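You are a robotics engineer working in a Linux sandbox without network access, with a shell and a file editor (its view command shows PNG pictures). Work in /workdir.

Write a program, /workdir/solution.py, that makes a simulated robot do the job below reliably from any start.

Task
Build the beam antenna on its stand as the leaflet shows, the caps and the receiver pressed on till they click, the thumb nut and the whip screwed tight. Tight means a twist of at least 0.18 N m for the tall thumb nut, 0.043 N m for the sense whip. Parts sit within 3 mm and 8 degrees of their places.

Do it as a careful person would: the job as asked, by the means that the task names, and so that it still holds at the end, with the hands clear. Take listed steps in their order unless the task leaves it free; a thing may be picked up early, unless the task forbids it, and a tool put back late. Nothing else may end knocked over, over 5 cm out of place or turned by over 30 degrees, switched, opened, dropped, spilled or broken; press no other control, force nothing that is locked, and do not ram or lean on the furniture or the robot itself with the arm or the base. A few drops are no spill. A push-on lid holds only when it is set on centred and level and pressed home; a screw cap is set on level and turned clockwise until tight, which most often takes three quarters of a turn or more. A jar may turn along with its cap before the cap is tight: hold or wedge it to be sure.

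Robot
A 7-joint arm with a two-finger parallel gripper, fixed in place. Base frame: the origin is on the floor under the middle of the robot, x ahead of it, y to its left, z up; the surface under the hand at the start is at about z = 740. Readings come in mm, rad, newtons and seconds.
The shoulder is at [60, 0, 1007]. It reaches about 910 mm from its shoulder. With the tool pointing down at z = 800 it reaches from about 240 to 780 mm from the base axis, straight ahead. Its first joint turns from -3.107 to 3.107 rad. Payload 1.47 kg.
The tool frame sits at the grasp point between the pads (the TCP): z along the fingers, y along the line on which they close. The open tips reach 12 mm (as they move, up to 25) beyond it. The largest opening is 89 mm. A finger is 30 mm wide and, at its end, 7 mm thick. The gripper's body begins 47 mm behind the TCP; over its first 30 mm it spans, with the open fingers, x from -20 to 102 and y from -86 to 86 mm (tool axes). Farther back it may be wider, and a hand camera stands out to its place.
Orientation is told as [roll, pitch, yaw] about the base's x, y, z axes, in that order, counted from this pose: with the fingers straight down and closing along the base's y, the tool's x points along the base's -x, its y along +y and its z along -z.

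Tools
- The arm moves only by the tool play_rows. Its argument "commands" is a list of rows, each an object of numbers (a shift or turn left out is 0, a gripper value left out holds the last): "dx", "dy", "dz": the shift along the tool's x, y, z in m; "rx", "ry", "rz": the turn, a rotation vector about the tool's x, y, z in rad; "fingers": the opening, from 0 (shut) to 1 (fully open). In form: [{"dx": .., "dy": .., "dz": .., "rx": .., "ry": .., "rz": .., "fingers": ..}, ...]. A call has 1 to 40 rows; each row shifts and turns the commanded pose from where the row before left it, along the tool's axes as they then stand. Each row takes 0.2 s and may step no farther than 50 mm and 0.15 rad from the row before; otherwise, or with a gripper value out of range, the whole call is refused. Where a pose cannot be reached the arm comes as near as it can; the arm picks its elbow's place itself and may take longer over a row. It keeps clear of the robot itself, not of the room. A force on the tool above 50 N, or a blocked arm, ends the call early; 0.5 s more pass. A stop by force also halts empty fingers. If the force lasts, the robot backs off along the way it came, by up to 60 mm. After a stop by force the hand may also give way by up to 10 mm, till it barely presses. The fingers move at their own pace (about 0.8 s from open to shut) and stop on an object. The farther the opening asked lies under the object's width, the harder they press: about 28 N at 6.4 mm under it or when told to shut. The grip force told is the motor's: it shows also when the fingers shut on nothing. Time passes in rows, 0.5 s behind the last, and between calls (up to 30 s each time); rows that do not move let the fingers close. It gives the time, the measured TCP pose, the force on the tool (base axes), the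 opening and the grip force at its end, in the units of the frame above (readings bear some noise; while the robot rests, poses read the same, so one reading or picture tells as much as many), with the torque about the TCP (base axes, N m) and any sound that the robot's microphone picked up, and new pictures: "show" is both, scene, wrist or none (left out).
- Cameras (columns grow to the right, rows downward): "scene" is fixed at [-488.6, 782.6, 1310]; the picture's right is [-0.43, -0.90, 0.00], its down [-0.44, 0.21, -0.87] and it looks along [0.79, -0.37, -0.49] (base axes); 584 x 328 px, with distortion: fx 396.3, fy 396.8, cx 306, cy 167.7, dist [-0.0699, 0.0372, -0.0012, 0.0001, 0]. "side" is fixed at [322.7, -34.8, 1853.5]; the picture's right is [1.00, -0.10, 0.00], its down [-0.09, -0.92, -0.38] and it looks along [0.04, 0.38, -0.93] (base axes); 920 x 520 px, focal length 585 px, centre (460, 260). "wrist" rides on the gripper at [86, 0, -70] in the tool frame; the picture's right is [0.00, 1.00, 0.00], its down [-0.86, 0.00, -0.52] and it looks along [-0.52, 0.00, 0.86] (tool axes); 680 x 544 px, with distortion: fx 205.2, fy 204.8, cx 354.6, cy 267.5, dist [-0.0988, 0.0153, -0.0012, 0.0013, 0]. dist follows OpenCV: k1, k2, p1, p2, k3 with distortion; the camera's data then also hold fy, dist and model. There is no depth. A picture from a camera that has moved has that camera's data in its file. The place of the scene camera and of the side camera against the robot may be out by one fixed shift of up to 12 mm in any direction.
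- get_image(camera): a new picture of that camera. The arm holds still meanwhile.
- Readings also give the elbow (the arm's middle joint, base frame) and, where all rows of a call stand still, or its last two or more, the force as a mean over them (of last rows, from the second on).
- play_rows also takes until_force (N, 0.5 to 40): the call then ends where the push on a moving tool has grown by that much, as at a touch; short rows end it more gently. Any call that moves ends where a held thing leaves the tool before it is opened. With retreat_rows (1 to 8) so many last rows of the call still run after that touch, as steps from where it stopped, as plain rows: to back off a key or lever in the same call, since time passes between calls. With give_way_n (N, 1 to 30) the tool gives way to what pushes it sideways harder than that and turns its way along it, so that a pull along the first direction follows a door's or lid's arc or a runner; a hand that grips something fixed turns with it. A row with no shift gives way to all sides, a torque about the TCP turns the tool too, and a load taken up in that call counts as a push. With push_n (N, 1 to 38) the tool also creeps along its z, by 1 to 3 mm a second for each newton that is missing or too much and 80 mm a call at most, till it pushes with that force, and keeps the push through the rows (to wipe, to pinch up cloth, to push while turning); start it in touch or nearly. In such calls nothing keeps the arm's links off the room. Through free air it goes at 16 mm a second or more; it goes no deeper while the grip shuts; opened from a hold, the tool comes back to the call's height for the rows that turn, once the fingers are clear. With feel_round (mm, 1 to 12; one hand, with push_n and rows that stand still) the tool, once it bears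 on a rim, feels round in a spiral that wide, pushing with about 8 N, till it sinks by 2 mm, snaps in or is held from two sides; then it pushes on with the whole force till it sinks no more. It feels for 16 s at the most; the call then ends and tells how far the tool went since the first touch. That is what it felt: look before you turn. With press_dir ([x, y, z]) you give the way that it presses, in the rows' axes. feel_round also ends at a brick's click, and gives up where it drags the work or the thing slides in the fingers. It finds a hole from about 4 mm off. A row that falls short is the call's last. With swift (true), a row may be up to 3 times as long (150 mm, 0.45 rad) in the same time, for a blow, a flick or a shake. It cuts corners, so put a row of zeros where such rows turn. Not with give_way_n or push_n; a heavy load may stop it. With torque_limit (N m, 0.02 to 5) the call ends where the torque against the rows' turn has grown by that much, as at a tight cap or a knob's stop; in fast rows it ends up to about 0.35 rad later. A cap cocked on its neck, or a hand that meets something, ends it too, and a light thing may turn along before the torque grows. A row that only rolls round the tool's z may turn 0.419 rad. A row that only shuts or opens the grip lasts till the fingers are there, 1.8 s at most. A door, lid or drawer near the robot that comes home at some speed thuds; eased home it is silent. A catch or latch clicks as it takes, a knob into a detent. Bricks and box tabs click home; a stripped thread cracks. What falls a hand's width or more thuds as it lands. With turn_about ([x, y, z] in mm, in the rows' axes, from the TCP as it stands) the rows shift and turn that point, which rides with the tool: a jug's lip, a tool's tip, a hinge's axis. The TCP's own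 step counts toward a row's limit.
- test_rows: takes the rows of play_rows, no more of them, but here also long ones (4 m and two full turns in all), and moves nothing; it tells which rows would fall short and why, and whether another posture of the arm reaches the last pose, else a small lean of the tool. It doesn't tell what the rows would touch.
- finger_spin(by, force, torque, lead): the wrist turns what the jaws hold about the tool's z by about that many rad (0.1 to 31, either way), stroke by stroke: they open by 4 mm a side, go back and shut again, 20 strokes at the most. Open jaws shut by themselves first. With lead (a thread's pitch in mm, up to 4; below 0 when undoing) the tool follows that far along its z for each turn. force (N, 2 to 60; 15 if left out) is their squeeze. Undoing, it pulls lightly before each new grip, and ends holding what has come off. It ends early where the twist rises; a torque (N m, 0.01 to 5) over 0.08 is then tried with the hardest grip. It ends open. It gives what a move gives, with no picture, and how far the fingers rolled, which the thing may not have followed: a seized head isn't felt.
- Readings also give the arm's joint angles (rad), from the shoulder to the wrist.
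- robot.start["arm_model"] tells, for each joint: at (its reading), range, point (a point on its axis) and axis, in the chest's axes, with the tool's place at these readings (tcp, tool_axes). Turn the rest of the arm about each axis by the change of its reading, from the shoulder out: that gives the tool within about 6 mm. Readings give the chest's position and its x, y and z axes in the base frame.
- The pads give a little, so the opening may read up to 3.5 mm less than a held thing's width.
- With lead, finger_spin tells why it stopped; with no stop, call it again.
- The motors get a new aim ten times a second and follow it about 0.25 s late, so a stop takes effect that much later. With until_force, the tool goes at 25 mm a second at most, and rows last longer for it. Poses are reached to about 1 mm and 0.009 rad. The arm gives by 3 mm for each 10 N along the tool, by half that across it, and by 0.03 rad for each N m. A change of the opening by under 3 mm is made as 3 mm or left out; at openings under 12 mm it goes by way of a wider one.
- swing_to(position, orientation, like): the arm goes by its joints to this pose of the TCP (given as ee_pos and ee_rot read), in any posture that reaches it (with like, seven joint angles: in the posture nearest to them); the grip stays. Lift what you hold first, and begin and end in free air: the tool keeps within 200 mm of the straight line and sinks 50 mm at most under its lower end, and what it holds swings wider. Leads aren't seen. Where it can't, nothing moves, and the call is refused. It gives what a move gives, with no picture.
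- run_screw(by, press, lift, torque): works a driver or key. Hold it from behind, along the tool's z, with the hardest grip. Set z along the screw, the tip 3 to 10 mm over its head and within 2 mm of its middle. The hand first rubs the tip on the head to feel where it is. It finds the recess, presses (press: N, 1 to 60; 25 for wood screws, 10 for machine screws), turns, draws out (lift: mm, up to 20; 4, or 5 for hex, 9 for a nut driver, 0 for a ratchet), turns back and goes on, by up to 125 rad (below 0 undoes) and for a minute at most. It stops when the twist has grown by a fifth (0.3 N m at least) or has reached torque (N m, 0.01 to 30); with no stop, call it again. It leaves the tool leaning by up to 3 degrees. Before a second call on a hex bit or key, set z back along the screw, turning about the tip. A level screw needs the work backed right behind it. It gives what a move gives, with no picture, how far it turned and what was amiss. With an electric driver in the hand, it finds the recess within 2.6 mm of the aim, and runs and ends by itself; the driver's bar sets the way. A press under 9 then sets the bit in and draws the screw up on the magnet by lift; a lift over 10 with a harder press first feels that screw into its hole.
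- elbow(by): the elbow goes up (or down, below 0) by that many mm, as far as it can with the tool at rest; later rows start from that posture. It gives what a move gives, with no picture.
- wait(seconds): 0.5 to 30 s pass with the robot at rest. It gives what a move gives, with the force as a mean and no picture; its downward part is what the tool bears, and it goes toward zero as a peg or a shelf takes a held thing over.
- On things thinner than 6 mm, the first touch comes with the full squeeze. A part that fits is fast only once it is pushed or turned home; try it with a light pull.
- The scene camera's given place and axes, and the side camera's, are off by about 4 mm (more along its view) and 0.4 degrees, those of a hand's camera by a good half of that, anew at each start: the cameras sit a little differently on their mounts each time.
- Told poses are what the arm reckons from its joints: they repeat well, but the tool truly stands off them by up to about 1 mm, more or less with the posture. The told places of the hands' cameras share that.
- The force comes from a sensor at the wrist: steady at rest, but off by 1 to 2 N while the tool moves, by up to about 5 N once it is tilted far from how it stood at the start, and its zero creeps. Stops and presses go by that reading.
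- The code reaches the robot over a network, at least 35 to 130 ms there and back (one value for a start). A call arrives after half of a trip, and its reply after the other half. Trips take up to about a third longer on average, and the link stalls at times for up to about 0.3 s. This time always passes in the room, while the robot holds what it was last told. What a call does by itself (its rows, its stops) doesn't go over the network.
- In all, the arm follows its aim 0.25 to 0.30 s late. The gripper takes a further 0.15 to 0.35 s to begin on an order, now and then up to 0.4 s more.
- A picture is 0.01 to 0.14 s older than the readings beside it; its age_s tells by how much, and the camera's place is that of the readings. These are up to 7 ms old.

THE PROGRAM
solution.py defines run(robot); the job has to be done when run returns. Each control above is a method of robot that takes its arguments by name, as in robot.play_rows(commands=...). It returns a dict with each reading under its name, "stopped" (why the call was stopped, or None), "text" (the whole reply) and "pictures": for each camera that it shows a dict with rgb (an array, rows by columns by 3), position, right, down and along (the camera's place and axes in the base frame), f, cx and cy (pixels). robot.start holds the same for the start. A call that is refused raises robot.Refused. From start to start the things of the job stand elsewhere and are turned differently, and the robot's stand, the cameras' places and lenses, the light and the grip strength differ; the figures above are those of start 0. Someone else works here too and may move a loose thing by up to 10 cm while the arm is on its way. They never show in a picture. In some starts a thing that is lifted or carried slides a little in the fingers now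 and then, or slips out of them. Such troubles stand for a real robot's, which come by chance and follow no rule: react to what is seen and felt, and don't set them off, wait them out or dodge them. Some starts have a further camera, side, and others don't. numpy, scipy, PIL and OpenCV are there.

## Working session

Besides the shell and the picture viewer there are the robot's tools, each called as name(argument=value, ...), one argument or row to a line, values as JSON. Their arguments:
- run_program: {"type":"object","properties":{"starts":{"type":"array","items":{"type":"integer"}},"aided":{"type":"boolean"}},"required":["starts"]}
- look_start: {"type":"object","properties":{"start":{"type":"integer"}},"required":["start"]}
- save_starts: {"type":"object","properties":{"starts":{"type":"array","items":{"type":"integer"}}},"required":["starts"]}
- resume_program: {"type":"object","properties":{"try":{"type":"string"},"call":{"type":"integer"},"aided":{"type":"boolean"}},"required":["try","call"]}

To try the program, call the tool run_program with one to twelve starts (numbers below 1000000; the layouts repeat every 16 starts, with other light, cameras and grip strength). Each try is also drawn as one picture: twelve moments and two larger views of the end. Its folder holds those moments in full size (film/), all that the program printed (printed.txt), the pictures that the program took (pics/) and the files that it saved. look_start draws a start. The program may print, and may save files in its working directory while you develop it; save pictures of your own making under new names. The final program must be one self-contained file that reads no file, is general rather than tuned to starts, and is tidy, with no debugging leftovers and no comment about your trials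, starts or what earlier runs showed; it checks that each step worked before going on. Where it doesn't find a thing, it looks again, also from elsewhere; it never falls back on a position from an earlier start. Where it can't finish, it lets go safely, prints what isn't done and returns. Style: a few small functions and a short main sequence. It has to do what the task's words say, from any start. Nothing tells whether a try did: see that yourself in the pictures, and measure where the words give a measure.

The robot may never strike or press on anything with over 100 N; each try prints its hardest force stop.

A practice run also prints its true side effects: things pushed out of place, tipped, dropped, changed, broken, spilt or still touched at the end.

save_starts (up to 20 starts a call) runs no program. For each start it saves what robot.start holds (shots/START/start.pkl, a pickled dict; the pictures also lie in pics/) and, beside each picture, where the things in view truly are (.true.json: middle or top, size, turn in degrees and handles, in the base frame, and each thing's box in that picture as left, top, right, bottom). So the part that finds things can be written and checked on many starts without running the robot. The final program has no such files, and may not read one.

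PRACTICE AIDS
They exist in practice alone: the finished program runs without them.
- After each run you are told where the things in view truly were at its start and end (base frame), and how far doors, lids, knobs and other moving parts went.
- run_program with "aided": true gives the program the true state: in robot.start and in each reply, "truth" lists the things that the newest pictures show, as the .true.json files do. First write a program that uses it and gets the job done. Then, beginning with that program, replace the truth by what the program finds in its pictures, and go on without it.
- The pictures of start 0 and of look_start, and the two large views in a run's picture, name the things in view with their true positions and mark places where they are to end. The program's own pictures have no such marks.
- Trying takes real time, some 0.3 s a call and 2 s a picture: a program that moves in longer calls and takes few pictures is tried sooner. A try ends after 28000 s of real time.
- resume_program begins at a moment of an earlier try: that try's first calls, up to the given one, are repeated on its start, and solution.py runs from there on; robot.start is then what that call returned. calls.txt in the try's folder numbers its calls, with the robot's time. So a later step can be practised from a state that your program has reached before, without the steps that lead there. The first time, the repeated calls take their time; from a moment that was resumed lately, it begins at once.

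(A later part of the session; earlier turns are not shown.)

```bash
cd /workdir; cat src/6_job*
```

```text
# ---------------------------------------------------------------- the job

HOVER = 45                                      # how high over its grip the hand takes a last look at a part
NEARLY = (3, 3, 0.4, 0.003, 0.003, 0.02)        # how unsure the pose of the antenna is, once it has been seen
SEARCH = [(0, 0)] + [turn(Z, 137.5 * i)[:2, 0] * (0.4 + 0.13 * i) for i in range(1, 20)]


class Job:
    """What is known of the table, what is in the hand, and what is still to do."""

    def __init__(self, robot):
        self.arm, self.steps = Arm(robot), list(STEPS)
        self.things = [Thing(ROBOT, pose(self.arm.linkage.pivots[0] * [1, 1, 0] + TABLE * Z))]
        self.table = self.antenna = self.handled = self.held = self.plan = self.taken_from = None
        self.rounds = 0

    def besides(self, *things):
        return [thing for thing in self.things if thing not in things]

    def missing(self):
        kinds = [STAND, LEAFLET, HOLDER] + [kind for kind, _ in self.steps]
        for thing in self.things[1:]:
            kinds.remove(thing.kind)
        return kinds

    def turns(self):
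        """The known parts in the order of their steps, each with the number of steps before it."""
        turns = {}
        for i, (kind, seat) in enumerate(self.steps):
            parts = [thing for thing in self.besides(*turns) if thing.kind is kind]
            if parts:
                turns[min(parts, key=lambda part: apart(part.T, self.antenna.T @ seat))] = i
        return turns

    def entered(self, part, seat):
        return any(apart(part.T, T) < part.kind.astray and norm(twist(part.T, T)) < 0.35
                   for T in seatings(part.kind, self.antenna.T @ seat))

    def built(self, T, more=0):
        """The antenna at a pose, as it is now or after so many more steps."""
        antenna, done = Thing(STAND, T), STEPS[:len(STEPS) - len(self.steps) + more]
        antenna.add([solid.moved(seat) for kind, seat in done for solid in kind.solids])
        return antenna

    def load(self):
        """Points that fill the hand and what it holds, in the tool frame."""
        points = hand_points(round(self.arm.reply['opening']))
        return np.vstack([points, self.held.body(inv(self.plan.grip))]) if self.held else points

    def travel(self, T):
        self.arm.travel(T, Relief(self.besides(self.held)), self.load())


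def look_round(job):
    """Pictures of the whole table from above; each round takes them from other places."""
    job.rounds += 1
    job.arm.open(89)
    views = []
    for heading in np.arange(-60, 81, 35) + (0, 17, -12)[(job.rounds - 1) % 3]:
        out, pitch = (480, 20) if job.rounds % 2 else (440, 12)
        job.travel(job.things[0].T @ turn(Z, heading) @ shift(out, 0, 275) @ DOWN @ turn(Y, pitch))
        views.append(job.arm.look())
    if job.arm.camera.table is None:
        job.arm.camera.balance(views)
        calibrate(views, reaches=(12, 8, 4, 2))
    return views


def look_closely(job, place):
    """Pictures of a place from three sides, from as near as the arm can get."""
    outward, relief, views = pose([*place[:2], TABLE]) @ turn(Z, bearing(place)), Relief(job.things), []
    for heading in (80, 0, -80):
        poses = [outward @ shift(x, 0, z) @ turn(Z, heading) @ DOWN for z in (150, 230, 310) for x in (-20, -100, 60, -180)]
        T = next((T for T in poses if job.arm.linkage.posture(T, relief, job.load())[1] is not None), None)
        if T is not None:
            job.travel(T)
            views.append(job.arm.look())
    if not views:
        raise Setback('a place is out of sight')
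    return views


def refit(job, thing, views, reaches=(3, 2)):
    return fit(thing, best_views(thing, views, job.things), job.things, reaches=reaches)


def find_missing(job, views):
    for large in (True, False):
        kinds = [kind for kind in job.missing() if (kind in (STAND, LEAFLET, HOLDER, BOOM)) == large]
        if kinds:
            chart = Map(views, (400, 100), 800, job.things)
            job.things = job.things + chart.find(kinds)
            job.table = np.vstack([chart.well_inside, *[thing.T[:3, 3] for thing in job.things[1:]]])


def study_stand(job, views):
    """Looks at the stand from close by, which gives its heading and calibrates the camera."""
    stand = next((thing for thing in job.things if thing.kind is STAND), None)
    if stand is None:
        raise Setback('the stand is not to be seen')
    near = look_closely(job, stand.T[:3, 3])
    fit(stand, near, job.things)
    about = bearing(job.antenna.T[:, 0]) if job.antenna else bearing(stand.T[:, 3]) - 90
    guesses = [pose(stand.T[:3, 3]) @ turn(Z, about + a) for a in np.arange(-90, 90, 0.5)]
    job.antenna = job.built(max(guesses, key=lambda T: grain(near, T @ shift(z=58))))
    job.things = [*job.besides(stand), job.antenna]
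    calibrate(views + near, [thing for thing in job.things if thing.kind in (STAND, BOOM, *ELEMENTS)])
    for thing in job.things[1:]:
        refit(job, thing, views + near)


def study(job, part, far_views=()):
    """Looks for a part around its known place, in all the ways in which it may lie; tells whether it is there."""
    kind, others, views = part.kind, job.besides(part), look_closely(job, part.middle())
    chart = Map(views, part.middle(), part.radius + 130, others)
    flat = [part] + [thing for _, thing in chart.candidates(kind, kind.rests + kind.falls, 2)]
    things = flat + propped(kind, [*views, *far_views], part.middle(), others)
    ratings = [search(thing, views, others) * (1 if thing in flat else 0.85) * (not any(other.overlaps(thing) for other in others))
               for thing in things]
    part.T = things[np.argmax(ratings)].T
    settle(part, views, others)
    return max(ratings) > SEEN


def over_seat(job, views):
    """The part of the present step where it rests on or in its seat, either way round, if the views show it there."""
    kind, seat = job.steps[0]
    parts = [Thing(kind, job.antenna.T @ seat @ shift(z=height) @ turn(Z, angle))
             for height in np.arange(0, kind.entry + 1, 6) for angle in (0, 180)]
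    views = best_views(parts[0], views, job.things)
    ratings = [fit(part, views, job.things, (1, 1, 3, 0.02, 0.02, 0.02), reaches=(3, 2, 2)) for part in parts]
    return [parts[np.argmax(ratings)]] if max(ratings) > SEEN else []


def review(job, views):
    """Forgets the part last handled and whatever is no longer in its place."""
    job.things = [thing for thing in job.besides(job.handled)
                  if thing.kind in (ROBOT, LEAFLET) or refit(job, thing, views, (8, 4, 2)) > 0.35]
    if job.antenna in job.things and job.steps[0][0] in job.missing():
        job.things += over_seat(job, views)


def survey(job):
    """Finds all things whose place is not sure, with a second round of pictures if some are missing."""
    views, first = look_round(job), job.antenna is None
    if not first:
        views += look_closely(job, (job.antenna.T @ job.steps[0][1])[:3, 3])
        review(job, views)
    known = job.things
    find_missing(job, views)
    if job.missing():
        views += look_round(job)
        find_missing(job, views)
    if job.antenna not in job.things or job.steps[0][0] is BOOM:
        study_stand(job, views)
    for kind in dict.fromkeys(job.missing()) if not first else ():
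        job.things = job.things + propped(kind, views, job.antenna.T[:3, 3], job.things)
    for part in job.turns():
        if not (first or part in known or study(job, part, views)):
            job.things.remove(part)


def locate(job, part):
    """Corrects the pose of a part from close by, and looks further if it is no longer there."""
    views, place = [job.arm.look()], part.middle()
    if search(part, views, job.things) > 0.8 * SEEN and norm(part.middle() - place) < 10:
        settle(part, views, job.things, margin=part.radius / 8)
    elif not study(job, part):
        raise Setback(f'the {part.kind.name} is not where it was')


def grasp(job, part, targets, mounting=False):
    """Shuts the fingers on a part in a way that suits one of the targets."""
    arm, relief, job.handled = job.arm, Relief(job.besides(part)), part
    for look in range(5):
        plan = plan_move(arm, part, targets, relief, mounting)
        if plan is None:
            raise Setback(f'there is no way to take the {part.kind.name}')
        above = shift(z=HOVER) @ part.T @ plan.grip
        if look and apart(above, arm.aim) < 15 and norm(twist(arm.aim, above)) < 0.3:
            break
        arm.rise(job.load())
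        arm.open(plan.width + SLACK)
        job.travel(part.T @ plan.grip)
        arm.move(above)
        locate(job, part)
    else:
        raise Setback(f'the {part.kind.name} does not stay put')
    arm.move(above)
    short = arm.feel(part.T @ plan.grip, 5, 4)
    if short > 4:
        raise Setback(f'something is in the way of the {part.kind.name}')
    if arm.reply['stopped']:
        arm.move(shift(z=1) @ arm.aim)
    arm.open(0)
    if not arm.holds(plan.width):
        arm.open(plan.width + SLACK)
        raise Setback(f'the fingers missed the {part.kind.name}')
    offset = inv(part.T @ plan.grip) @ arm.T
    plan.grip = plan.grip @ shift(offset[0, 3], 0, offset[2, 3])
    job.held, job.plan, job.taken_from = part, plan, arm.aim


def carry(job, height, exact):
    """Brings the held part to a height over its target, and sees there how it sits in the fingers."""
    arm, part, plan = job.arm, job.held, job.plan
    job.travel(plan.target @ plan.grip)
    arm.move(shift(z=height + 12) @ plan.target @ plan.grip)
    view = arm.look()
    part.T, doubt = arm.T @ inv(plan.grip), (1, 0.5, 2, 0.005, 0.04 if part.radius > 50 else 0.007, 0.005)
    if fit(part, [view], job.things, doubt, arm.T[:3, :3], (10, 6, 3, 2, 2)) > SEEN / 2:
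        plan.grip = inv(part.T) @ arm.T
    elif exact or not arm.holds(plan.width):
        raise Setback(f'the {part.kind.name} does not sit right in the fingers')
    return view


def release(job, slack):
    job.arm.open(job.plan.width + slack)
    job.held = None
    job.arm.move(shift(z=HOVER) @ job.arm.aim)


def restage(job, part, poses):
    """Moves a part to one of the given poses on the table."""
    grasp(job, part, poses)
    plan = job.plan
    carry(job, plan.gap, exact=False)
    if job.arm.feel(shift(z=plan.gap - 3) @ plan.target @ plan.grip, 2, 3) > 12:
        raise Setback(f'the {part.kind.name} met something on its way down')
    part.T = plan.target
    release(job, SLACK)


def draw_out(job, part, plan):
    """Slides the hand in from the side to a part that cannot be taken from above, and draws it into the open."""
    arm, way, job.handled = job.arm, plan.target @ inv(part.T), part
    arm.rise(job.load())
    arm.open(plan.width + SLACK)
    job.travel(plan.target @ plan.grip)
    arm.feel(shift(z=2) @ plan.target @ plan.grip, 10, 4)
    fit(part, [arm.look()], job.things, (3, 3, 0.3, 0.003, 0.003, 0.1))
    outside = way @ part.T @ plan.grip
    arm.move(outside)
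    try:
        if arm.feel(part.T @ plan.grip, 5, 3) < 4:
            arm.open(0)
    finally:
        arm.move(shift(z=2) @ arm.aim)
        arm.move(shift(z=2) @ outside, 10)
    job.plan, part.T = plan, way @ part.T
    release(job, SLACK)
    if not study(job, part):
        raise Setback(f'the {part.kind.name} did not come out')


def make_ready(job, part, seat, others):
    """Moves and turns a part on the table till it can go straight to its seat among the others; tells whether it can."""
    arm, kind, later = job.arm, part.kind, Relief(others)

    def mountable(T):
        return not covered(part, T, later) and plan_move(arm, Thing(kind, T), seatings(kind, job.antenna.T @ seat), later, True)

    @lru_cache
    def good_poses(x, y):
        return [[T for T in headings(shift(x, y, TABLE), rest) if mountable(T)] for rest in kind.rests]

    def turnable(T):
        return any(poses and plan_move(arm, Thing(kind, T), poses, later) for poses in good_poses(*T[:2, 3]))

    for _ in range(5):
        if job.entered(part, seat) or mountable(part.T):
            return True
        reserved = [Thing(ELBOW_ROOM, job.antenna.T)] if kind is WHIP else []
        now, taken = Relief(job.besides(part)), Relief([*reserved, *others, *job.besides(part)])
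        rests = sorted(kind.rests + kind.falls, key=lambda rest: -rest[2, :3] @ part.T[2, :3])
        ways = [(rest, suits) for suits in (mountable, turnable) for rest in rests if not trapped(part, now)]
        if poses := next(filter(None, (plan_staging(arm, part, now, job.table, taken, *way) for way in ways)), None):
            restage(job, part, poses)
        elif plan := next(filter(None, (plan_drawing_out(arm, part, job.besides(part), margin) for margin in (32, 6))), None):
            draw_out(job, part, plan)
        else:
            break
    return False


def lay_out(job):
    """Stands the screws up and moves the parts that the antenna would cover or that lie too far off."""
    turns = job.turns()
    for part, i in turns.items():
        remaining = [thing for thing in job.besides(job.antenna) if turns.get(thing, np.inf) > i]
        make_ready(job, part, job.steps[i][1], [job.built(job.antenna.T, i), *remaining])


def insert(job):
    """Lines the held part up over its seat and lowers it, feeling around till it finds its way in."""
    arm, plan, kind = job.arm, job.plan, job.held.kind
    view, seat = carry(job, kind.entry, exact=kind is not CAP), inv(job.antenna.T) @ plan.target
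    if fit(job.antenna, [view], job.things, NEARLY, focus=plan.target[:3, 3]) < SEEN:
        raise Setback('the antenna is not where it was')
    for offset in SEARCH:
        goal = shift(*offset) @ job.antenna.T @ seat @ plan.grip
        over = shift(z=kind.entry + 2.5) @ goal
        arm.move(over)
        error = (over - arm.T)[:2, 3]
        arm.feel(shift(*error / 2, kind.bears - 1) @ goal, 2, 4)
        if arm.T[2, 3] - goal[2, 3] < kind.astray:
            return
        arm.move(over)
    raise Setback(f'the {kind.name} does not go on')


def press(job, seat):
    """Pushes a cap down till it clicks, leaning towards the stand so that the antenna does not tip."""
    arm, start = job.arm, job.arm.aim
    inward = -0.4 * np.sign(seat[0, 3]) * np.clip((abs(seat[0, 3]) - 70) / 100, 0, 1)
    for _ in range(20):
        arm.move(pose(job.antenna.T[:3, :3] @ (inward, -0.25, -0.7)) @ arm.aim)
        if arm.told('snap') or arm.reply['force'][2] > 20 or arm.T[2, 3] < start[2, 3] - 7:
            break
    clicked = arm.told('snap') or arm.reply['force'][2] > 20
    arm.move(shift(z=-1) @ start, 3)
    if not clicked:
        raise Setback('the cap did not click')


def screw(job, torque):
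    """Turns the held part clockwise till the twist has twice in a row risen to the torque."""
    arm, axis, stops = job.arm, job.arm.aim, 0
    for _ in range(10):
        arm.call('finger_spin', by=9.0, force=22, torque=torque, lead=1.0)
        arm.aim = arm.T
        stops = stops + 1 if arm.told('torque asked') else 0
        if stops == 2:
            return
        arm.move(shift(z=arm.T[2, 3] - axis[2, 3]) @ axis @ turn(Z, bearing((inv(axis) @ arm.T)[:, 0])))
    raise Setback('the thread does not tighten')


def squeeze(job, receiver):
    """Presses the receiver into its socket between the fingers, as a push from above would tip the stand."""
    arm = job.arm
    T, before = plan_squeeze(arm, job.antenna, job.besides(job.antenna, receiver))
    arm.rise(job.load())
    arm.open(72)
    job.travel(before)
    arm.move(before, 20)
    try:
        if arm.feel(T, 4, 4) > 4:
            raise Setback('the fingers do not get round the receiver')
        arm.open(0)
        if not (arm.told('snap') or 53 < arm.reply['opening'] < 56):
            raise Setback('the receiver did not click')
    finally:
        arm.open(72)
        arm.move(before, 10)


def inspect(job, part, seat):
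    """Checks by sight that the part sits on its seat, and where the antenna now stands."""
    view = job.arm.look()
    fit(job.antenna, [view], job.things, reaches=(10, 6, 3, 2))
    part.T = job.antenna.T @ seat
    rating = fit(part, [view], job.things, (1, 1, 5, 0.02, 0.02, 0.02))
    if rating < SEEN / 2 or apart(part.T, job.antenna.T @ seat) > 4:
        raise Setback(f'the {part.kind.name} does not sit on its seat')


def mount_next(job):
    kind, seat = job.steps[0]
    parts = [part for part in job.turns() if part.kind is kind]
    part = next((part for part in parts if make_ready(job, part, seat, job.besides(part))), None)
    if part is None:
        raise Setback(f'there is no way to take the {kind.name}' if parts else f'the {kind.name} is not to be seen')
    grasp(job, part, seatings(kind, job.antenna.T @ seat), mounting=True)
    if not job.entered(part, seat):
        insert(job)
    job.taken_from, part.T = None, job.antenna.T @ seat
    if kind is CAP:
        press(job, seat)
    if kind in (NUT, WHIP):
        screw(job, 0.25 if kind is NUT else 0.075)
    release(job, 8)
    inspect(job, part, seat)
    if kind is RECEIVER:
        squeeze(job, part)
    job.things.remove(part)
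    job.antenna.add([solid.moved(seat) for solid in kind.solids])
    job.steps.pop(0)


def let_go(job):
    """Puts what is held back where it was taken from, unless it is on its seat, and lifts the hand clear."""
    arm = job.arm
    if job.held and job.taken_from is not None and arm.reply['opening'] > 3 and arm.reply['finger_force'] > 8:
        if apart(arm.aim, job.taken_from) > 20:
            job.travel(job.taken_from)
        arm.feel(shift(z=-1) @ job.taken_from, 4, 3)
    if job.held:
        release(job, 8)
    arm.rise(job.load())


def run(robot):
    job, setbacks = Job(robot), Counter()
    while job.steps and setbacks[len(job.steps)] < 10:
        try:
            let_go(job)
            survey(job)
            lay_out(job)
            while job.steps:
                mount_next(job)
        except Setback as setback:
            print('Starting the step anew:', setback)
            setbacks[len(job.steps)] += 1
    try:
        let_go(job)
        job.arm.move(shift(z=60) @ job.arm.aim)
    except Setback as setback:
        print('The hand could not be drawn back:', setback)
    print('Not mounted: ' + ', '.join(kind.name for kind, _ in job.steps) if job.steps else 'The antenna is built.')
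```

```bash
cd /workdir; cat src/5_plan* src/4_arm*
```

```text
# ---------------------------------------------------------------- planning

SLACK = 14                                  # how much wider than a part the fingers open to take it
PADS = np.array(list(product((0, 4, -4, 8, -8, 11.5, -11.5), (0,), (8, 6.5, 5, 3))))    # the fingertips from a hold


@dataclass
class Plan:
    grip: np.ndarray        # the tool's pose in the part's frame
    width: float
    target: np.ndarray      # where the part is to go
    gap: float = 0          # how high over the target the fingers have to let go of it


def opening_hand(width):
    """Points that fill the hand as it opens from a hold, or shuts on it."""
    return np.vstack([hand_points(width + 3), hand_points(width + SLACK)])


def pad_places(start, end, width, mounting, squat):
    """Shifts of the pads over a hold that keep the hand off the table at both ends: cost, shift and gap, best first."""
    shifts = PADS - fingertip(width) * Z
    room, spare = ((opening_hand(width) @ T[2, :3]).min() + T[2, 3] - TABLE + shifts @ T[2, :3] for T in (start, end))
    cost, gap = (PADS[:, 0] / 10) ** 2 + ((8 - PADS[:, 2]) / 6) ** 2, np.maximum(1 - spare, 0)
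    fitting = (room > 1) & (cost < 0.65 if mounting else gap <= 14 * squat)
    cost += 0.4 * np.maximum(2.9 - room, 0) + 2 * (gap > 0) + gap / 6
    return [(cost[i], shifts[i], gap[i]) for i in np.argsort(cost, kind='stable') if fitting[i]]


def grips(arm, part, targets, mounting):
    """Ways to hold a part that suit the targets, handiest first: awkwardness, grip, width, pad places and targets."""
    kind, found, squat = part.kind, [], apply(targets[0], part.corners)[:, 2].max() < TABLE + 27
    holds = [(0, *hold) for hold in kind.holds] + [(1.5, *hold) for hold in kind.corner_holds if not mounting]
    for (weakness, point, axis, width), sign in product(holds, (1, -1)):
        across = sign * part.T[:3, :3] @ axis
        if abs(across[2]) < (0.25 if weakness else 0.12):
            ahead = np.cross(Z, across) / norm(across[:2])
            level = inv(part.T) @ pose(apply(part.T, point), np.c_[ahead, across, np.cross(ahead, across)])
            ends = np.array(targets) @ turn(Z, -bearing(axis) * kind.round)
            for pitch in np.arange(-75, 76, 7.5):
                grip = level @ turn(Y, pitch)
                tilt = np.degrees(np.arccos(np.clip(-ends[0, 2] @ grip[:, 2], -1, 1)))
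                if tilt < 4 + (kind.lean if mounting else max(62, abs(pitch))):
                    cost = weakness + (pitch / 45) ** 2 + (tilt / 45) ** 2 + 0.2 * norm(twist(arm.T, part.T @ grip))
                    places = pad_places(part.T @ grip, ends[0] @ grip, width, mounting, squat)
                    found += [(cost, grip, width, places, ends)] if places else []
    return sorted(found, key=lambda way: way[0] + way[3][0][0])


def best_pads(part, grip, width, places, target, relief):
    """The best of the pad places at which the hand touches nothing at either end: its cost and plan."""
    best, points = (np.inf, None), opening_hand(width)
    for cost, slide, gap in places:
        if cost < best[0]:
            plan = Plan(grip @ pose(slide), width, target, gap)
            hand, there = apply(part.T @ plan.grip, points), shift(z=gap) @ target @ plan.grip
            if (relief.clearance(hand, 2) > 1 and relief.clearance(apply(there, hand_points(width + 8)), 0) > 0.5
                    and not part.touches(hand, 0.8)):
                best = min(best, (cost + 0.6 * (relief.clearance(hand, 6) < 1), plan), key=lambda entry: entry[0])
    return best


def in_reach(arm, part, plan, relief):
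    load = np.vstack([hand_points(plan.width + SLACK), part.body(inv(plan.grip))])
    return all(arm.linkage.posture(T @ plan.grip, relief, load, spare=0.4)[1] is not None for T in (part.T, plan.target))


def plan_move(arm, part, targets, relief, mounting=False):
    """The best way to take a part and bring it to one of the targets, which differ only in their heading."""
    known, least, best = {}, np.inf, None

    def strain(T, width):
        key = tuple(np.round(T[:3] * [20, 20, 20, 0.1]).flat)
        if key not in known:
            known[key] = arm.linkage.posture(T @ shift(z=5 - fingertip(width)), relief, hand_points(width + SLACK))[0]
        return known[key]

    for cost, grip, width, places, ends in grips(arm, part, targets, mounting):
        if cost + places[0][0] + 0.1 < least and (cost := cost + strain(part.T @ grip, width)) + places[0][0] < least:
            strains = [strain(end @ grip, width) for end in ends]
            for i in np.argsort(strains)[:3]:
                if cost + strains[i] + places[0][0] < least:
                    extra, plan = best_pads(part, grip, width, places, ends[i], relief)
                    if cost + strains[i] + extra < least and in_reach(arm, part, plan, relief):
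                        least, best = cost + strains[i] + extra, plan
    return best


def headings(place, rest=np.eye(4), step=30):
    return [place @ turn(Z, a) @ rest for a in range(0, 360, step)]


def seatings(kind, seat):
    """The poses in which a part may sit on its seat."""
    return headings(seat, step=30 if kind.round else 180 if kind in ELEMENTS else 360)


def free_spots(part, table, taken):
    """Roomy places among the given points of the table, best first."""
    cells, (v, u) = taken.cells[..., :2], taken.index(table)
    inside = cv2.fillConvexPoly(np.zeros(cells.shape[:2], np.uint8), cv2.convexHull(np.int32(np.c_[u, v])), 1)
    room = 2 * cv2.distanceTransform(np.uint8(taken.heights[0] == TABLE), cv2.DIST_L2, 3)
    worth = 200 + np.minimum(room, 75) - ((norm(cells, axis=2) - 500) / 40) ** 2 - norm(cells - part.T[:2, 3], axis=2) / 40
    worth *= cv2.erode(inside, np.ones((9, 9))) * (room > 32)
    for _ in range(16):
        v, u = np.unravel_index(worth.argmax(), worth.shape)
        if worth[v, u] > 0:
            yield pose(taken.cells[v, u])
        cv2.circle(worth, (int(u), int(v)), 25, 0, -1)


def plan_staging(arm, part, relief, table, taken, rest, suits):
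    """Poses on one free spot, resting in the given way, that suit what comes next and that the part can be put in."""
    for spot in free_spots(part, table, taken):
        poses = [T for T in headings(spot, rest) if taken.top(part.body(T), 20) == 0]
        if poses and plan_move(arm, part, poses, relief):
            if part.kind.round and rest[2, 2] == 1:
                poses = poses if suits(poses[0]) else []
            else:
                poses = [T for T in poses if suits(T)]
            if poses and plan_move(arm, part, poses, relief):
                return poses
    return None


def covered(part, T, relief):
    """Whether something would hang over a part or close beside it."""
    return relief.clearance(part.body(T), 12) < -48


def trapped(part, relief):
    """Whether something is in the way of lifting a part; its very ends may lean against a thing."""
    return relief.clearance(0.93 * part.body(part.T) + 0.07 * part.middle(), 0) < -25


def taken_anyhow(part):
    """A part with holds from all sides at its two ends, into which the fingers will turn it as they shut."""
    body, size, holds = part.body(np.eye(4)), np.ptp(part.corners, axis=0), list(part.kind.corner_holds)
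    for sign, angle in product((1, -1), range(0, 180, 15)):
        end = apply(inv(part.T), part.middle()) + sign * (size.max() / 2 - 8) * np.eye(3)[size.argmax()]
        axis, near = turn(Z, angle)[:3, 0] @ part.T[:3, :3], body[norm(body - end, axis=1) < 24] - end
        holds.append((end, axis, round(2 * abs(near @ axis).max())))
    return Thing(replace(part.kind, corner_holds=holds), part.T)


def plan_drawing_out(arm, part, others, margin):
    """A hold that the hand can slide into from the side, and the place in the open to which it slides back."""
    relief, bare = Relief(others), Relief([])
    if relief.top(part.body(part.T), 30) == 0:
        return None
    for _, grip, width, places, _ in grips(arm, taken_anyhow(part), [part.T], False):
        plan = best_pads(part, grip, width, places, part.T, bare)[1]
        for sign in (1, -1) if plan else ():
            hand = apply(part.T @ plan.grip, hand_points(width + SLACK))
            load = np.vstack([hand, part.body(shift(z=3) @ part.T)])
            for way in np.outer(sign * np.arange(0, 240, 10), np.cross(Z, (part.T @ grip)[:3, 1])):
                if part.touches(hand + way, 0.8) or any(other.touches(load + way, 2) for other in others):
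                    break
                plan.target = pose(way) @ part.T
                if way.any() and relief.clearance(load + way, margin) > 0 and in_reach(arm, part, plan, relief):
                    return plan
    return None


def plan_squeeze(arm, antenna, others):
    """A nearly level pose with one finger over the receiver and one under the boom, and the pose to come in from."""
    around, relief, hand = Relief(others), Relief([antenna, *others]), hand_points(72)
    for yaw, dip in product((10, 18, 25), (12, 16, 20)):
        T = antenna.T @ shift(SOCKET + 13, 0, 77) @ turn(Z, -yaw) @ turn(X, -90 - dip) @ turn(Z, 180) @ shift(z=-fingertip(56))
        before = T @ shift(z=-50)
        if (min(around.clearance(apply(T, hand), 6), relief.clearance(apply(before, hand), 6)) > 3
                and np.isfinite(arm.linkage.posture(before, relief, hand)[0])):
            return T, before
    raise Setback('there is no room to press the receiver on')

# ---------------------------------------------------------------- moving

CARRY = TABLE + 135                         # how high the hand and its load travel
DOWN = turn(X, 180)                         # fingers down, camera ahead


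@lru_cache
def hand_points(opening):
    boxes = hand_boxes(opening)
    return np.vstack([cloud(boxes[:6], 5), cloud(boxes[6:], 12)])


def lifted(T, points):
    """The pose raised so that the points it carries clear the carrying height."""
    return shift(z=max(0, CARRY - apply(T, points)[:, 2].min())) @ T


class Relief:
    """How high the things stand over each 2 mm cell of the table."""

    def __init__(self, things):
        self.cells = grid((350, 100), 800, 2, TABLE)
        self.heights = {0: np.float32(self.cells[..., 2])}
        for thing in things:
            corners = apply(thing.T, thing.corners)
            v, u = self.index(corners)
            window = np.s_[v.min():v.max() + 1, u.min():u.max() + 1]
            self.heights[0][window] = np.maximum(self.heights[0][window], from_above([thing], self.cells[window])[0])

    def index(self, points):
        u, v = np.clip(((points - self.cells[0, 0])[:, :2] / 2).round().astype(int), 0, len(self.cells) - 1).T
        return v, u

    def clearance(self, points, margin):
        """How high the lowest of the points is over all that lies within the margin around it."""
        if margin not in self.heights:
            self.heights[margin] = cv2.dilate(self.heights[0], np.ones((margin + 1, margin + 1), np.uint8))
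        return (points[:, 2] - self.heights[margin][self.index(points)]).min()

    def top(self, points, margin):
        """How high over the table anything stands within the margin around the points."""
        return -self.clearance(points * [1, 1, 0] + TABLE * Z, margin)


class Linkage:
    """The arm's joints: where they put the tool, and how they reach a pose."""
    UPPER, FORE, CRANK, TOOL = 297.67, 351.16, 76, 246.8      # link lengths
    UPPER_BEND, ELBOW_BEND = 0.1773, 0.3998                   # angles built into the links
    LEG = (1.1,) * 6 + (2.3,)                                 # how far each joint may turn in one swing

    def __init__(self, start):
        model, chest = start['arm_model'], pose(start['chest position'], np.transpose(start['chest axes']))
        self.at, (self.low, self.high) = np.array(model['at']), np.transpose(model['range'])
        self.pivots, self.axes = apply(chest, model['point']), model['axis'] @ chest[:3, :3].T
        self.tool = chest @ pose(model['tcp'], np.transpose(model['tool_axes']))

    def place(self, q):
        """The tool's pose and points along the forearm and wrist, for the given joint angles."""
        T, pivots = np.eye(4), []
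        for pivot, axis, angle in zip(self.pivots, self.axes, np.degrees(q - self.at)):
            pivots.append(apply(T, pivot))
            T = T @ pose(pivot) @ turn(axis, angle) @ pose(-pivot)
        return T @ self.tool, np.vstack([np.linspace(pivots[3], pivots[4], 6), pivots[6]])

    def solve(self, T, q7):
        """Joint angles, elbow up, for each roll of the tool; they hold where the returned misfit is zero."""
        R, crank = T[:3, :3], np.outer(np.cos(q7), T[:3, 0]) - np.outer(np.sin(q7), T[:3, 1])
        wrist, hinge = T[:3, 3] - self.TOOL * R[:, 2] - self.CRANK * crank - self.pivots[0], np.cross(crank, R[:, 2])
        cosine = ((wrist ** 2).sum(1) - self.UPPER ** 2 - self.FORE ** 2) / (2 * self.UPPER * self.FORE)
        q1, bend = np.arctan2(wrist[:, 1], wrist[:, 0]), np.arccos(np.clip(cosine, -1, 1))
        q2 = (np.arctan2(norm(wrist[:, :2], axis=1), wrist[:, 2]) - self.UPPER_BEND
              - np.arctan2(self.FORE * np.sin(bend), self.UPPER + self.FORE * np.cos(bend)))
        q4 = bend + self.ELBOW_BEND
        fore = np.c_[np.sin(q2 + q4) * np.cos(q1), np.sin(q2 + q4) * np.sin(q1), np.cos(q2 + q4)]
        side = np.c_[-np.sin(q1), np.cos(q1), 0 * q1]
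        q5 = np.arctan2((np.cross(side, hinge) * fore).sum(1), (side * hinge).sum(1))
        q6 = np.arctan2((np.cross(fore, R[:, 2]) * hinge).sum(1), fore @ R[:, 2])
        return np.c_[q1, q2, 0 * q1, q4, q5, q6, q7], (hinge * fore).sum(1)

    def postures(self, T, spare):
        """The joint angles that reach a pose; with spare, only those that keep well off the limits."""
        rolls, room = np.linspace(-3, 3, 61), 0.04 + 0.08 * spare
        misfit = self.solve(T, rolls)[1]
        i = np.nonzero(misfit[:-1] * misfit[1:] <= 0)[0]
        q = self.solve(T, rolls[i] + 0.1 * misfit[i] / (misfit[i] - misfit[i + 1] + 1e-12))[0]
        return q[((q > self.low + room) & (q < self.high - room)).all(1) & (q[:, 3] > self.ELBOW_BEND + 2 * room)]

    def clearance(self, q, relief, points):
        """How far the arm and the points that ride on its tool stay over the things."""
        T, forearm = self.place(q)
        return min(relief.clearance(apply(T, points), 20), relief.clearance(forearm, 50) - 55)

    def posture(self, T, relief, points, spare=True):
        """The strain and angles of the easiest posture from which the tool can come straight down to a pose."""
        options = [(0.06 * top[6] ** 2 + 0.1 * top[4] ** 2 + max(-top[5], 0) + 0.15 / (q[3] - self.ELBOW_BEND) ** 2, top)
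                   for q in self.postures(T, spare) if relief.clearance(self.place(q)[1], 50) > 72 + 16 * spare
                   for top in self.postures(lifted(T, points), spare)
                   if abs(top - q).max() < 1.1 - 0.3 * spare and self.clearance(top, relief, points) > 10 + 10 * spare]
        return min(options, key=lambda option: option[0], default=(np.inf, None))

    def route(self, start, end, relief, points):
        """Postures to pass through, with the shoulder raised on the way as far as it takes to clear all things."""
        for lifts in sorted(product((0, 0.25, 0.5), repeat=2), key=sum):
            stops, passed = [start, start - lifts[0] * np.eye(7)[1], end - lifts[1] * np.eye(7)[1], end], []
            for a, b in zip(stops, stops[1:]):
                passed += list(np.linspace(a, b, int(np.ceil((abs(b - a) / self.LEG).max() - 1e-3)) + 1)[1:])
            if all(self.clearance(q, relief, points) > 5 for a, b in zip(stops, stops[1:]) for q in np.linspace(a, b, 16)[1:]):
                return passed[:-1] + [end]
        raise Setback('there is no clear way for the arm')


class Arm:
    """The robot, with the pose it was last sent to (aim) and the pose it reads (T)."""

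    def __init__(self, robot):
        self.robot, self.linkage, self.camera = robot, Linkage(robot.start), Camera()
        self.reply, self.T = robot.start, tool_pose(robot.start)
        self.aim = self.T

    def call(self, control, **arguments):
        try:
            self.reply = getattr(self.robot, control)(**arguments)
        except self.robot.Refused as refusal:
            raise Refusal(str(refusal))
        self.T = tool_pose(self.reply)
        stop = self.reply['stopped']
        if stop and 'asked' not in stop:
            self.aim = self.T
            raise Setback(stop)

    def told(self, words):
        return words in self.reply['text']

    def follow(self, poses, **options):
        steps = [np.r_[(inv(A) @ B)[:3, 3] / 1000, twist(A, B)] for A, B in zip([self.aim, *poses], poses)]
        rows = [dict(zip(('dx', 'dy', 'dz', 'rx', 'ry', 'rz'), step.tolist())) for step in steps]
        self.call('play_rows', commands=rows, **options)

    def move(self, T, step=30, touch=None):
        """Goes straight to a pose, or till it feels the force of touch; tells whether it felt that."""
        way, spin = T[:3, 3] - self.aim[:3, 3], twist(self.aim, T)
        n = int(np.clip(np.ceil(max(norm(way) / step, norm(spin) / 0.1)), 1, 40))
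        poses = [pose(way * i / n) @ self.aim @ pose(axes=Rotation.from_rotvec(spin * i / n).as_matrix()) for i in range(1, n + 1)]
        self.follow(poses, **({'until_force': touch} if touch else {}))
        felt = bool(self.reply['stopped'])
        self.aim = pose(way * ((self.T - T)[:3, 3] @ way) / (way @ way)) @ T if felt else T
        return felt

    def feel(self, T, step, touch):
        """Goes to a pose by touch, trying on once if it is stopped well short; tells how far short it stays."""
        if self.move(T, step, touch) and apart(self.aim, T) > 5:
            self.move(T, 2, touch)
        return apart(self.aim, T)

    def swing(self, T, posture):
        """Goes to a pose by the joints; where the robot finds no way by itself, it is led along by rows."""
        angles = Rotation.from_matrix(T[:3, :3] * [-1, 1, -1]).as_euler('xyz')
        try:
            self.call('swing_to', position=T[:3, 3].tolist(), orientation=angles.tolist(), like=posture.tolist())
        except Refusal:
            self.follow([self.linkage.place(q)[0] for q in np.linspace(self.reply['joint angles'], posture, 40)[1:]] + [T])
        self.aim = T

    def rise(self, points):
        if apart(lifted(self.aim, points), self.aim) > 1:
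            self.move(lifted(self.aim, points))

    def travel(self, T, relief, points):
        """Goes up to the carrying height, and along at that height till it is over a pose."""
        self.rise(points)
        end = self.linkage.posture(T, relief, points, spare=False)[1]
        if end is None:
            raise Setback('a place is out of reach')
        for q in self.linkage.route(np.array(self.reply['joint angles']), end, relief, points):
            self.swing(lifted(T, points) if q is end else self.linkage.place(q)[0], q)

    def open(self, width):
        self.call('play_rows', commands=[{'fingers': min(width / 89, 1)}])

    def holds(self, width):
        return -3.5 < self.reply['opening'] - width < 2.5 and self.reply['finger_force'] > 8

    def look(self):
        self.call('play_rows', commands=[{}], show='wrist')
        return View(self.camera, self.reply)
```

```bash
cd /workdir; cat src/1_* src/2_*
```

```text
"""Builds the beam antenna on its stand.

Things are found by fitting their shapes to pictures of the wrist camera. Each part is picked up, turned over on
the table if need be, lined up over its seat, lowered by touch and then pressed or screwed home.
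Lengths are in mm, forces in N, and poses are 4 x 4 matrices in the base frame.
"""
from collections import Counter
from dataclasses import dataclass, replace
from functools import lru_cache
from itertools import combinations, product

import cv2
import numpy as np
from numpy.linalg import inv, norm
from scipy.spatial import ConvexHull
from scipy.spatial.transform import Rotation

TABLE = 740.0
X, Y, Z = np.eye(3)


class Setback(Exception):
    """A step did not work out, and may be tried again."""


class Refusal(Setback):
    """The robot would not make a move."""


# ---------------------------------------------------------------- poses and solids

def pose(position=(0, 0, 0), axes=np.eye(3)):
    T = np.eye(4)
    T[:3, :3], T[:3, 3] = axes, position
    return T


def shift(x=0.0, y=0.0, z=0.0):
    return pose((x, y, z))


def turn(axis, degrees):
    return pose(axes=Rotation.from_rotvec(np.radians(degrees) * axis).as_matrix())


def tool_pose(reply):
    return pose(reply['ee_pos'], Rotation.from_euler('xyz', reply['ee_rot']).as_matrix() * [-1, 1, -1])


def apply(T, points):
    return np.asarray(points, float) @ T[:3, :3].T + T[:3, 3]


def twist(A, B):
    """The rotation vector that turns pose A into pose B, in A's axes."""
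    return Rotation.from_matrix(A[:3, :3].T @ B[:3, :3]).as_rotvec()


def apart(A, B):
    return norm(A[:3, 3] - B[:3, 3])


def bearing(v):
    return np.degrees(np.arctan2(v[1], v[0]))


def box(x, y, z):
    """Corners of a box; each side is a range or a half length."""
    return np.array(list(product(*[s if np.ndim(s) else (-s, s) for s in (x, y, z)])), float)


def lathe(*profile, sides=20):
    """Corners of a round body about z with the given (radius, height) outline."""
    a = np.arange(sides) * 2 * np.pi / sides
    return np.vstack([np.c_[r * np.cos(a), r * np.sin(a), np.full(sides, z)] for r, z in profile])


def cloud(bodies, spacing):
    """A lattice of points that fills the bounding box of each body."""
    return np.vstack([list(product(*[np.linspace(a, b, int((b - a) / spacing) + 2) for a, b in zip(c.min(0), c.max(0))]))
                      for c in bodies])


class Solid:
    """A convex body. Its colour is given as a multiple of the table's."""

    def __init__(self, corners, colour):
        hull = ConvexHull(corners)
        self.corners, self.colour = corners, np.ones(3) * colour
        self.planes = np.unique(hull.equations.round(5), axis=0)
        self.centre = (corners.min(0) + corners.max(0)) / 2
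        self.radius = norm(corners - self.centre, axis=1).max()
        normals = hull.equations[:, :3]
        edges = [(np.delete(hull.simplices[f], k), (f, g)) for f, beside in enumerate(hull.neighbors)
                 for k, g in enumerate(beside) if f < g and normals[f] @ normals[g] < 0.9999]
        self.edges, self.faces = corners[[e for e, _ in edges]], normals[[f for _, f in edges]]

    def moved(self, T):
        return Solid(apply(T, self.corners), self.colour)


def cast(things, origins, rays):
    """The distance along each ray to the first of the things or to the table, and the colour seen there."""
    origins = np.broadcast_to(origins, rays.shape)
    depth, colour = (origins[:, 2] - TABLE + 3) / np.maximum(-rays[:, 2], 1e-3), np.ones(rays.shape)

    def passing(o, d, centre, radius):
        v = centre - o
        return np.nonzero(np.einsum('ij,ij->i', v, v) - np.einsum('ij,ij->i', v, d) ** 2 < radius ** 2)[0]

    for thing in things:
        near = passing(origins, rays, thing.T[:3, 3], thing.radius)
        o, d = apply(inv(thing.T), origins[near]), rays[near] @ thing.T[:3, :3]
        for solid in thing.solids if len(near) else ():
            i = passing(o, d, solid.centre, solid.radius)
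            if len(i):
                slope = d[i] @ solid.planes[:, :3].T + 1e-9
                t = -(o[i] @ solid.planes[:, :3].T + solid.planes[:, 3]) / slope
                entry = np.where(slope < 0, t, 0)
                face, entry = entry.argmax(1), entry.max(1)
                hit = (entry < np.where(slope > 0, t, np.inf).min(1)) & (entry < depth[near[i]])
                light = 0.42 + 0.58 * np.clip(solid.planes[face[hit], :3] @ thing.T[2, :3], -0.3, 1)
                depth[near[i[hit]]], colour[near[i[hit]]] = entry[hit], np.outer(light, solid.colour)
    return depth, colour


def grid(centre, half, step, height):
    """A level square grid of points."""
    a = np.arange(-(half // step), half // step + 1) * step
    return np.dstack([*np.meshgrid(centre[0] + a, centre[1] + a), np.full((len(a), len(a)), height)])


def from_above(things, cells):
    """The height and colour of the things over each cell of a grid."""
    origins = (cells * [1, 1, 0]).reshape(-1, 3) + (TABLE + 500) * Z
    depth, colour = cast(things, origins, np.broadcast_to(-Z, origins.shape))
    return np.float32(np.maximum(TABLE + 500 - depth, TABLE).reshape(cells.shape[:2])), colour.reshape(cells.shape)


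# ---------------------------------------------------------------- the kit

@dataclass(eq=False)
class Kind:
    name: str
    solids: list
    rests: tuple = (np.eye(4),)     # the ways it is laid on the table, upright first
    falls: tuple = ()               # further ways in which it may lie after a fall
    holds: tuple = ()               # (point, closing axis, width) for the fingers
    corner_holds: tuple = ()        # weaker holds, good enough for moving it on the table
    round: bool = False             # the same all round its z
    turns: int = 2                  # how many headings look alike from afar
    twin: np.ndarray = None         # a pose in which it has the same outline, but other marks
    slides: tuple = (0,)            # how far along its length it may lie off its look from afar
    lean: float = 0                 # how far from plumb the hand may be when it mounts it, in degrees
    entry: float = 0                # how high over its seat it first meets what it goes on
    bears: float = 0                # how high over its seat it comes to bear once it has found its way in
    astray: float = 5               # from what height on it cannot have found its way in


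class Thing:
    def __init__(self, kind, T):
        self.kind, self.T, self.solids, self.radius = kind, T, [], 0
        self.add(kind.solids)

    def add(self, solids):
        self.solids = self.solids + solids
        self.corners = np.vstack([solid.corners for solid in self.solids])
        self.radius = norm(self.corners, axis=1).max()

    def middle(self):
        return apply(self.T, (self.corners.min(0) + self.corners.max(0)) / 2)

    def body(self, T):
        """Points that would fill the thing at a pose."""
        return apply(T, cloud([solid.corners for solid in self.solids], 8))

    def touches(self, points, margin):
        local = apply(inv(self.T), points)
        local = local[((local > self.corners.min(0) - margin) & (local < self.corners.max(0) + margin)).all(1)]
        return any(((local @ s.planes[:, :3].T + s.planes[:, 3]).max(1) < margin).any() for s in self.solids)

    def overlaps(self, other):
        return self.touches(apply(other.T, [solid.centre for solid in other.solids]), 0)


DARK, STEEL, UNKNOWN = 0.36, 1.6, np.nan
POSTS = (-150, -97, -44, 44, 110, 176)
SOCKET, STUD = -204, -9


def lying(height, degrees, axis=X):
    return shift(z=height) @ turn(axis, degrees)


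def all_round(height, width):
    return [((0, 0, height), turn(Z, a)[:3, 0], width) for a in range(0, 180, 15)]


def bore(radius, colour):
    return Solid(lathe((radius, -0.1), (radius, 1), sides=12), colour)


def element(name, length, colour):
    def rod(a, b):
        return apply(lying(7, 90), lathe((3.3, a), (3.3, b), sides=12))

    end = length / 2
    solids = [Solid(box(11, 13, (0, 14)), colour), Solid(box(5.2, 3.7, (-0.1, 14.1)), 0.2 * np.array(colour)),
              Solid(rod(8 - end, end - 8), colour)] + [Solid(rod(s * (end - 8), s * end), STEEL) for s in (1, -1)]
    by_the_rod = [((0, y, 7), turn(Y, a)[:3, 0], 6.4) for y in (45, -45) for a in np.arange(0, 180, 22.5)]
    return Kind(f'{name} element', solids, falls=(lying(11, 90, Y),), holds=[((0, 0, 8), X, 22)],
                corner_holds=[((x, 0, 11), Y, 26) for x in (8, -8)] + by_the_rod,
                turns=1, entry=22)


def stand_solids():
    wall = np.array([(x, y, z) for x in (-28, 28) for y, z in ((8.4, 50), (13.5, 50), (13.5, 61), (11, 61), (8.4, 58.5))])
    return [Solid(lathe((70, 0), (70, 13), (68, 15), sides=48), 0.48), Solid(lathe((15.8, 15), (15.8, 22)), 0.9),
            Solid(lathe((11, 22), (11, 44)), 0.9), Solid(box(28, 13.5, (44, 50)), 0.28),
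            Solid(wall, 0.5), Solid(wall * [1, -1, 1], 0.5), Solid(lathe((3.1, 61), (3.1, 73.5), (2, 75)), STEEL)]


def boom_solids():
    post = [Solid(box(4.9, 3.4, (16, 29.5)), DARK), Solid(lathe((2.4, 29.5), (2.4, 37), (1.4, 38), sides=12), DARK)]
    return [Solid(box((-228.5, 196.5), 8, (0, 16)), 1.6), Solid(box((-232, -228.5), 8, (0, 16)), DARK),
            Solid(box((196.5, 200), 8, (0, 16)), DARK), Solid(lathe((3.3, 15), (3.3, 16.1)), DARK),
            Solid(box(18, 8, (16, 26)) + SOCKET * X, 0.45), Solid(box(13.5, 2, (25, 26.1)) + SOCKET * X, 0.16),
            *[solid.moved(shift(x)) for x in POSTS for solid in post]]


def receiver_solids():
    case = np.vstack([lathe((4, 0), (4, 28), sides=12) + corner for corner in box(18, 12, (0,))])
    blades = [Solid(box(x, 1.7, (-6, 0)), DARK) for x in ((-13, -6.6), (-3.1, 12.7))]
    stud = [Solid(lathe((5, 28), (5, 30.5), sides=6), (1.5, 1.3, 0.6)), Solid(lathe((3, 30.5), (3, 34.5), (2, 36)), STEEL)]
    marks = [Solid(box((6.2, 15.8), 7.2, (27, 28.8)), (1.6, 0.9, 0.5)), Solid(box(16, (-16.2, -15), (10, 22)), (0.5, 0.64, 0.6))]
    return [Solid(case, (0.51, 1.06, 1.04)), *blades, *marks, *[solid.moved(shift(STUD)) for solid in stud]]


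STAND = Kind('stand', stand_solids(), turns=4)
HOLDER = Kind('holder', [Solid(box(62, 32, (0, 4)), 0.6), Solid(box((3, 47), 19, (4, 16)), 0.6),
                         Solid(box((11, 39), 2, (15, 16.1)), 0.16), Solid(lathe((3, 4), (3, 12)) - 40 * X, STEEL)])
LEAFLET = Kind('leaflet', [Solid(apply(lying(4, -30), box(210, (0, 2), (0, 297))), 2.1)],
               (np.eye(4), turn(Z, 180)), turns=1)
ROBOT = Kind('robot', [Solid(lathe((90, 0), (90, 220)), UNKNOWN)])
BOOM = Kind('boom', boom_solids(), falls=(lying(8, 90), lying(8, -90)), holds=[((-50, 0, 8), Y, 16)],
            corner_holds=[((-44, 2.5, 28.5), X, 9.8), ((-44, -2.5, 28.5), X, 9.8), ((-20, 0, 8), Z, 16)],
            slides=range(-48, 49, 16), entry=25)
NUT = Kind('thumb nut', [Solid(lathe((7.1, 0), (7.1, 24.2)), DARK), Solid(lathe((12.7, 24.2), (12.7, 35)), DARK), bore(3.3, 0.1)],
           rests=(np.eye(4), lying(7.3, 78)), falls=(lying(35, 180),), holds=all_round(30, 25),
           corner_holds=[*all_round(7, 14.2), ((0, 0, 17.5), Z, 35)], round=True, entry=9, bears=6, astray=7.8)
ELEMENTS = [element('blue', 176, (0.55, 0.78, 1.3)), element('red', 164, (1.42, 0.64, 0.6)),
            element('orange', 154, (1.58, 0.89, 0.45)), element('yellow', 148, (1.63, 1.38, 0.56)),
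            element('green', 142, (0.55, 1.04, 0.66)), element('purple', 136, (1.01, 0.66, 1.19))]
CAP = Kind('cap', [Solid(lathe((8, 0), (8, 15)), 1.65), bore(2.9, 0.45)], rests=(np.eye(4), lying(8, 90)), holds=all_round(9, 16),
           corner_holds=[*all_round(3, 16), *all_round(12, 16), ((0, 0, 7.5), Z, 15)], round=True, twin=lying(15, 180), turns=4,
           entry=8, bears=1.3)
RECEIVER = Kind('receiver', receiver_solids(),
                rests=(lying(16, 90), lying(16, -90), lying(22, 90, Y), lying(22, -90, Y)),
                falls=(lying(6.2, 23), lying(6.2, -23)), holds=[((0, 0, 14), X, 44), ((0, 0, 14), Y, 32)],
                corner_holds=[(corner, Z, 29) for corner in box(17, 11, (14,))], twin=turn(Z, 180), turns=4, lean=45, entry=6, bears=1.8, astray=4.6)
WHIP = Kind('whip', [Solid(lathe((7.3, 0), (7.2, 24), (5.2, 30)), DARK), Solid(lathe((5.2, 30), (4.9, 55), (3, 58)), DARK)],
            rests=(np.eye(4), lying(8.5, 93)), holds=all_round(42, 10.3), corner_holds=all_round(12, 14.5),
            round=True, entry=6, bears=3, astray=4.8)

STEPS = [(BOOM, shift(z=50)), (NUT, shift(z=66)),
         *[(kind, shift(x, z=66)) for kind, x in zip(ELEMENTS, POSTS)], *[(CAP, shift(x, z=80)) for x in POSTS],
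         (RECEIVER, shift(SOCKET, z=76)), (WHIP, shift(SOCKET + STUD, z=106))]
ELBOW_ROOM = Kind('room for the hand beside the socket', [Solid(box((-300, -165), (-330, 0), (0, 60)), UNKNOWN)])


def fingertip(opening):
    """How far the fingertips reach beyond the tool frame."""
    return np.sqrt(55 ** 2 - (opening / 2 - 9) ** 2) - 30


def hand_boxes(opening):
    """The pad, plate and rib of both fingers, then the rest of the hand, in the tool frame."""
    tip, y = fingertip(opening), opening / 2
    side = [box(13.7, (y, y + 2), (tip - 38, tip - 0.2)), box(15.3, (y + 2, y + 7.8), (tip - 38, tip)),
            box(10, (y + 2, y + 12.6), (tip - 38, tip - 11.7)), box(19, (y, y + 22), (tip - 50, tip - 36))]
    return [*[b * [1, s, 1] for b in side for s in (1, -1)], box(19, y + 34, (-47, tip - 50)),
            box(20, 59 + 0.3 * opening, (-95, -47)), box((-20, 102), 45, (-100, -47)), box(40, 40, (-250, -80))]
```

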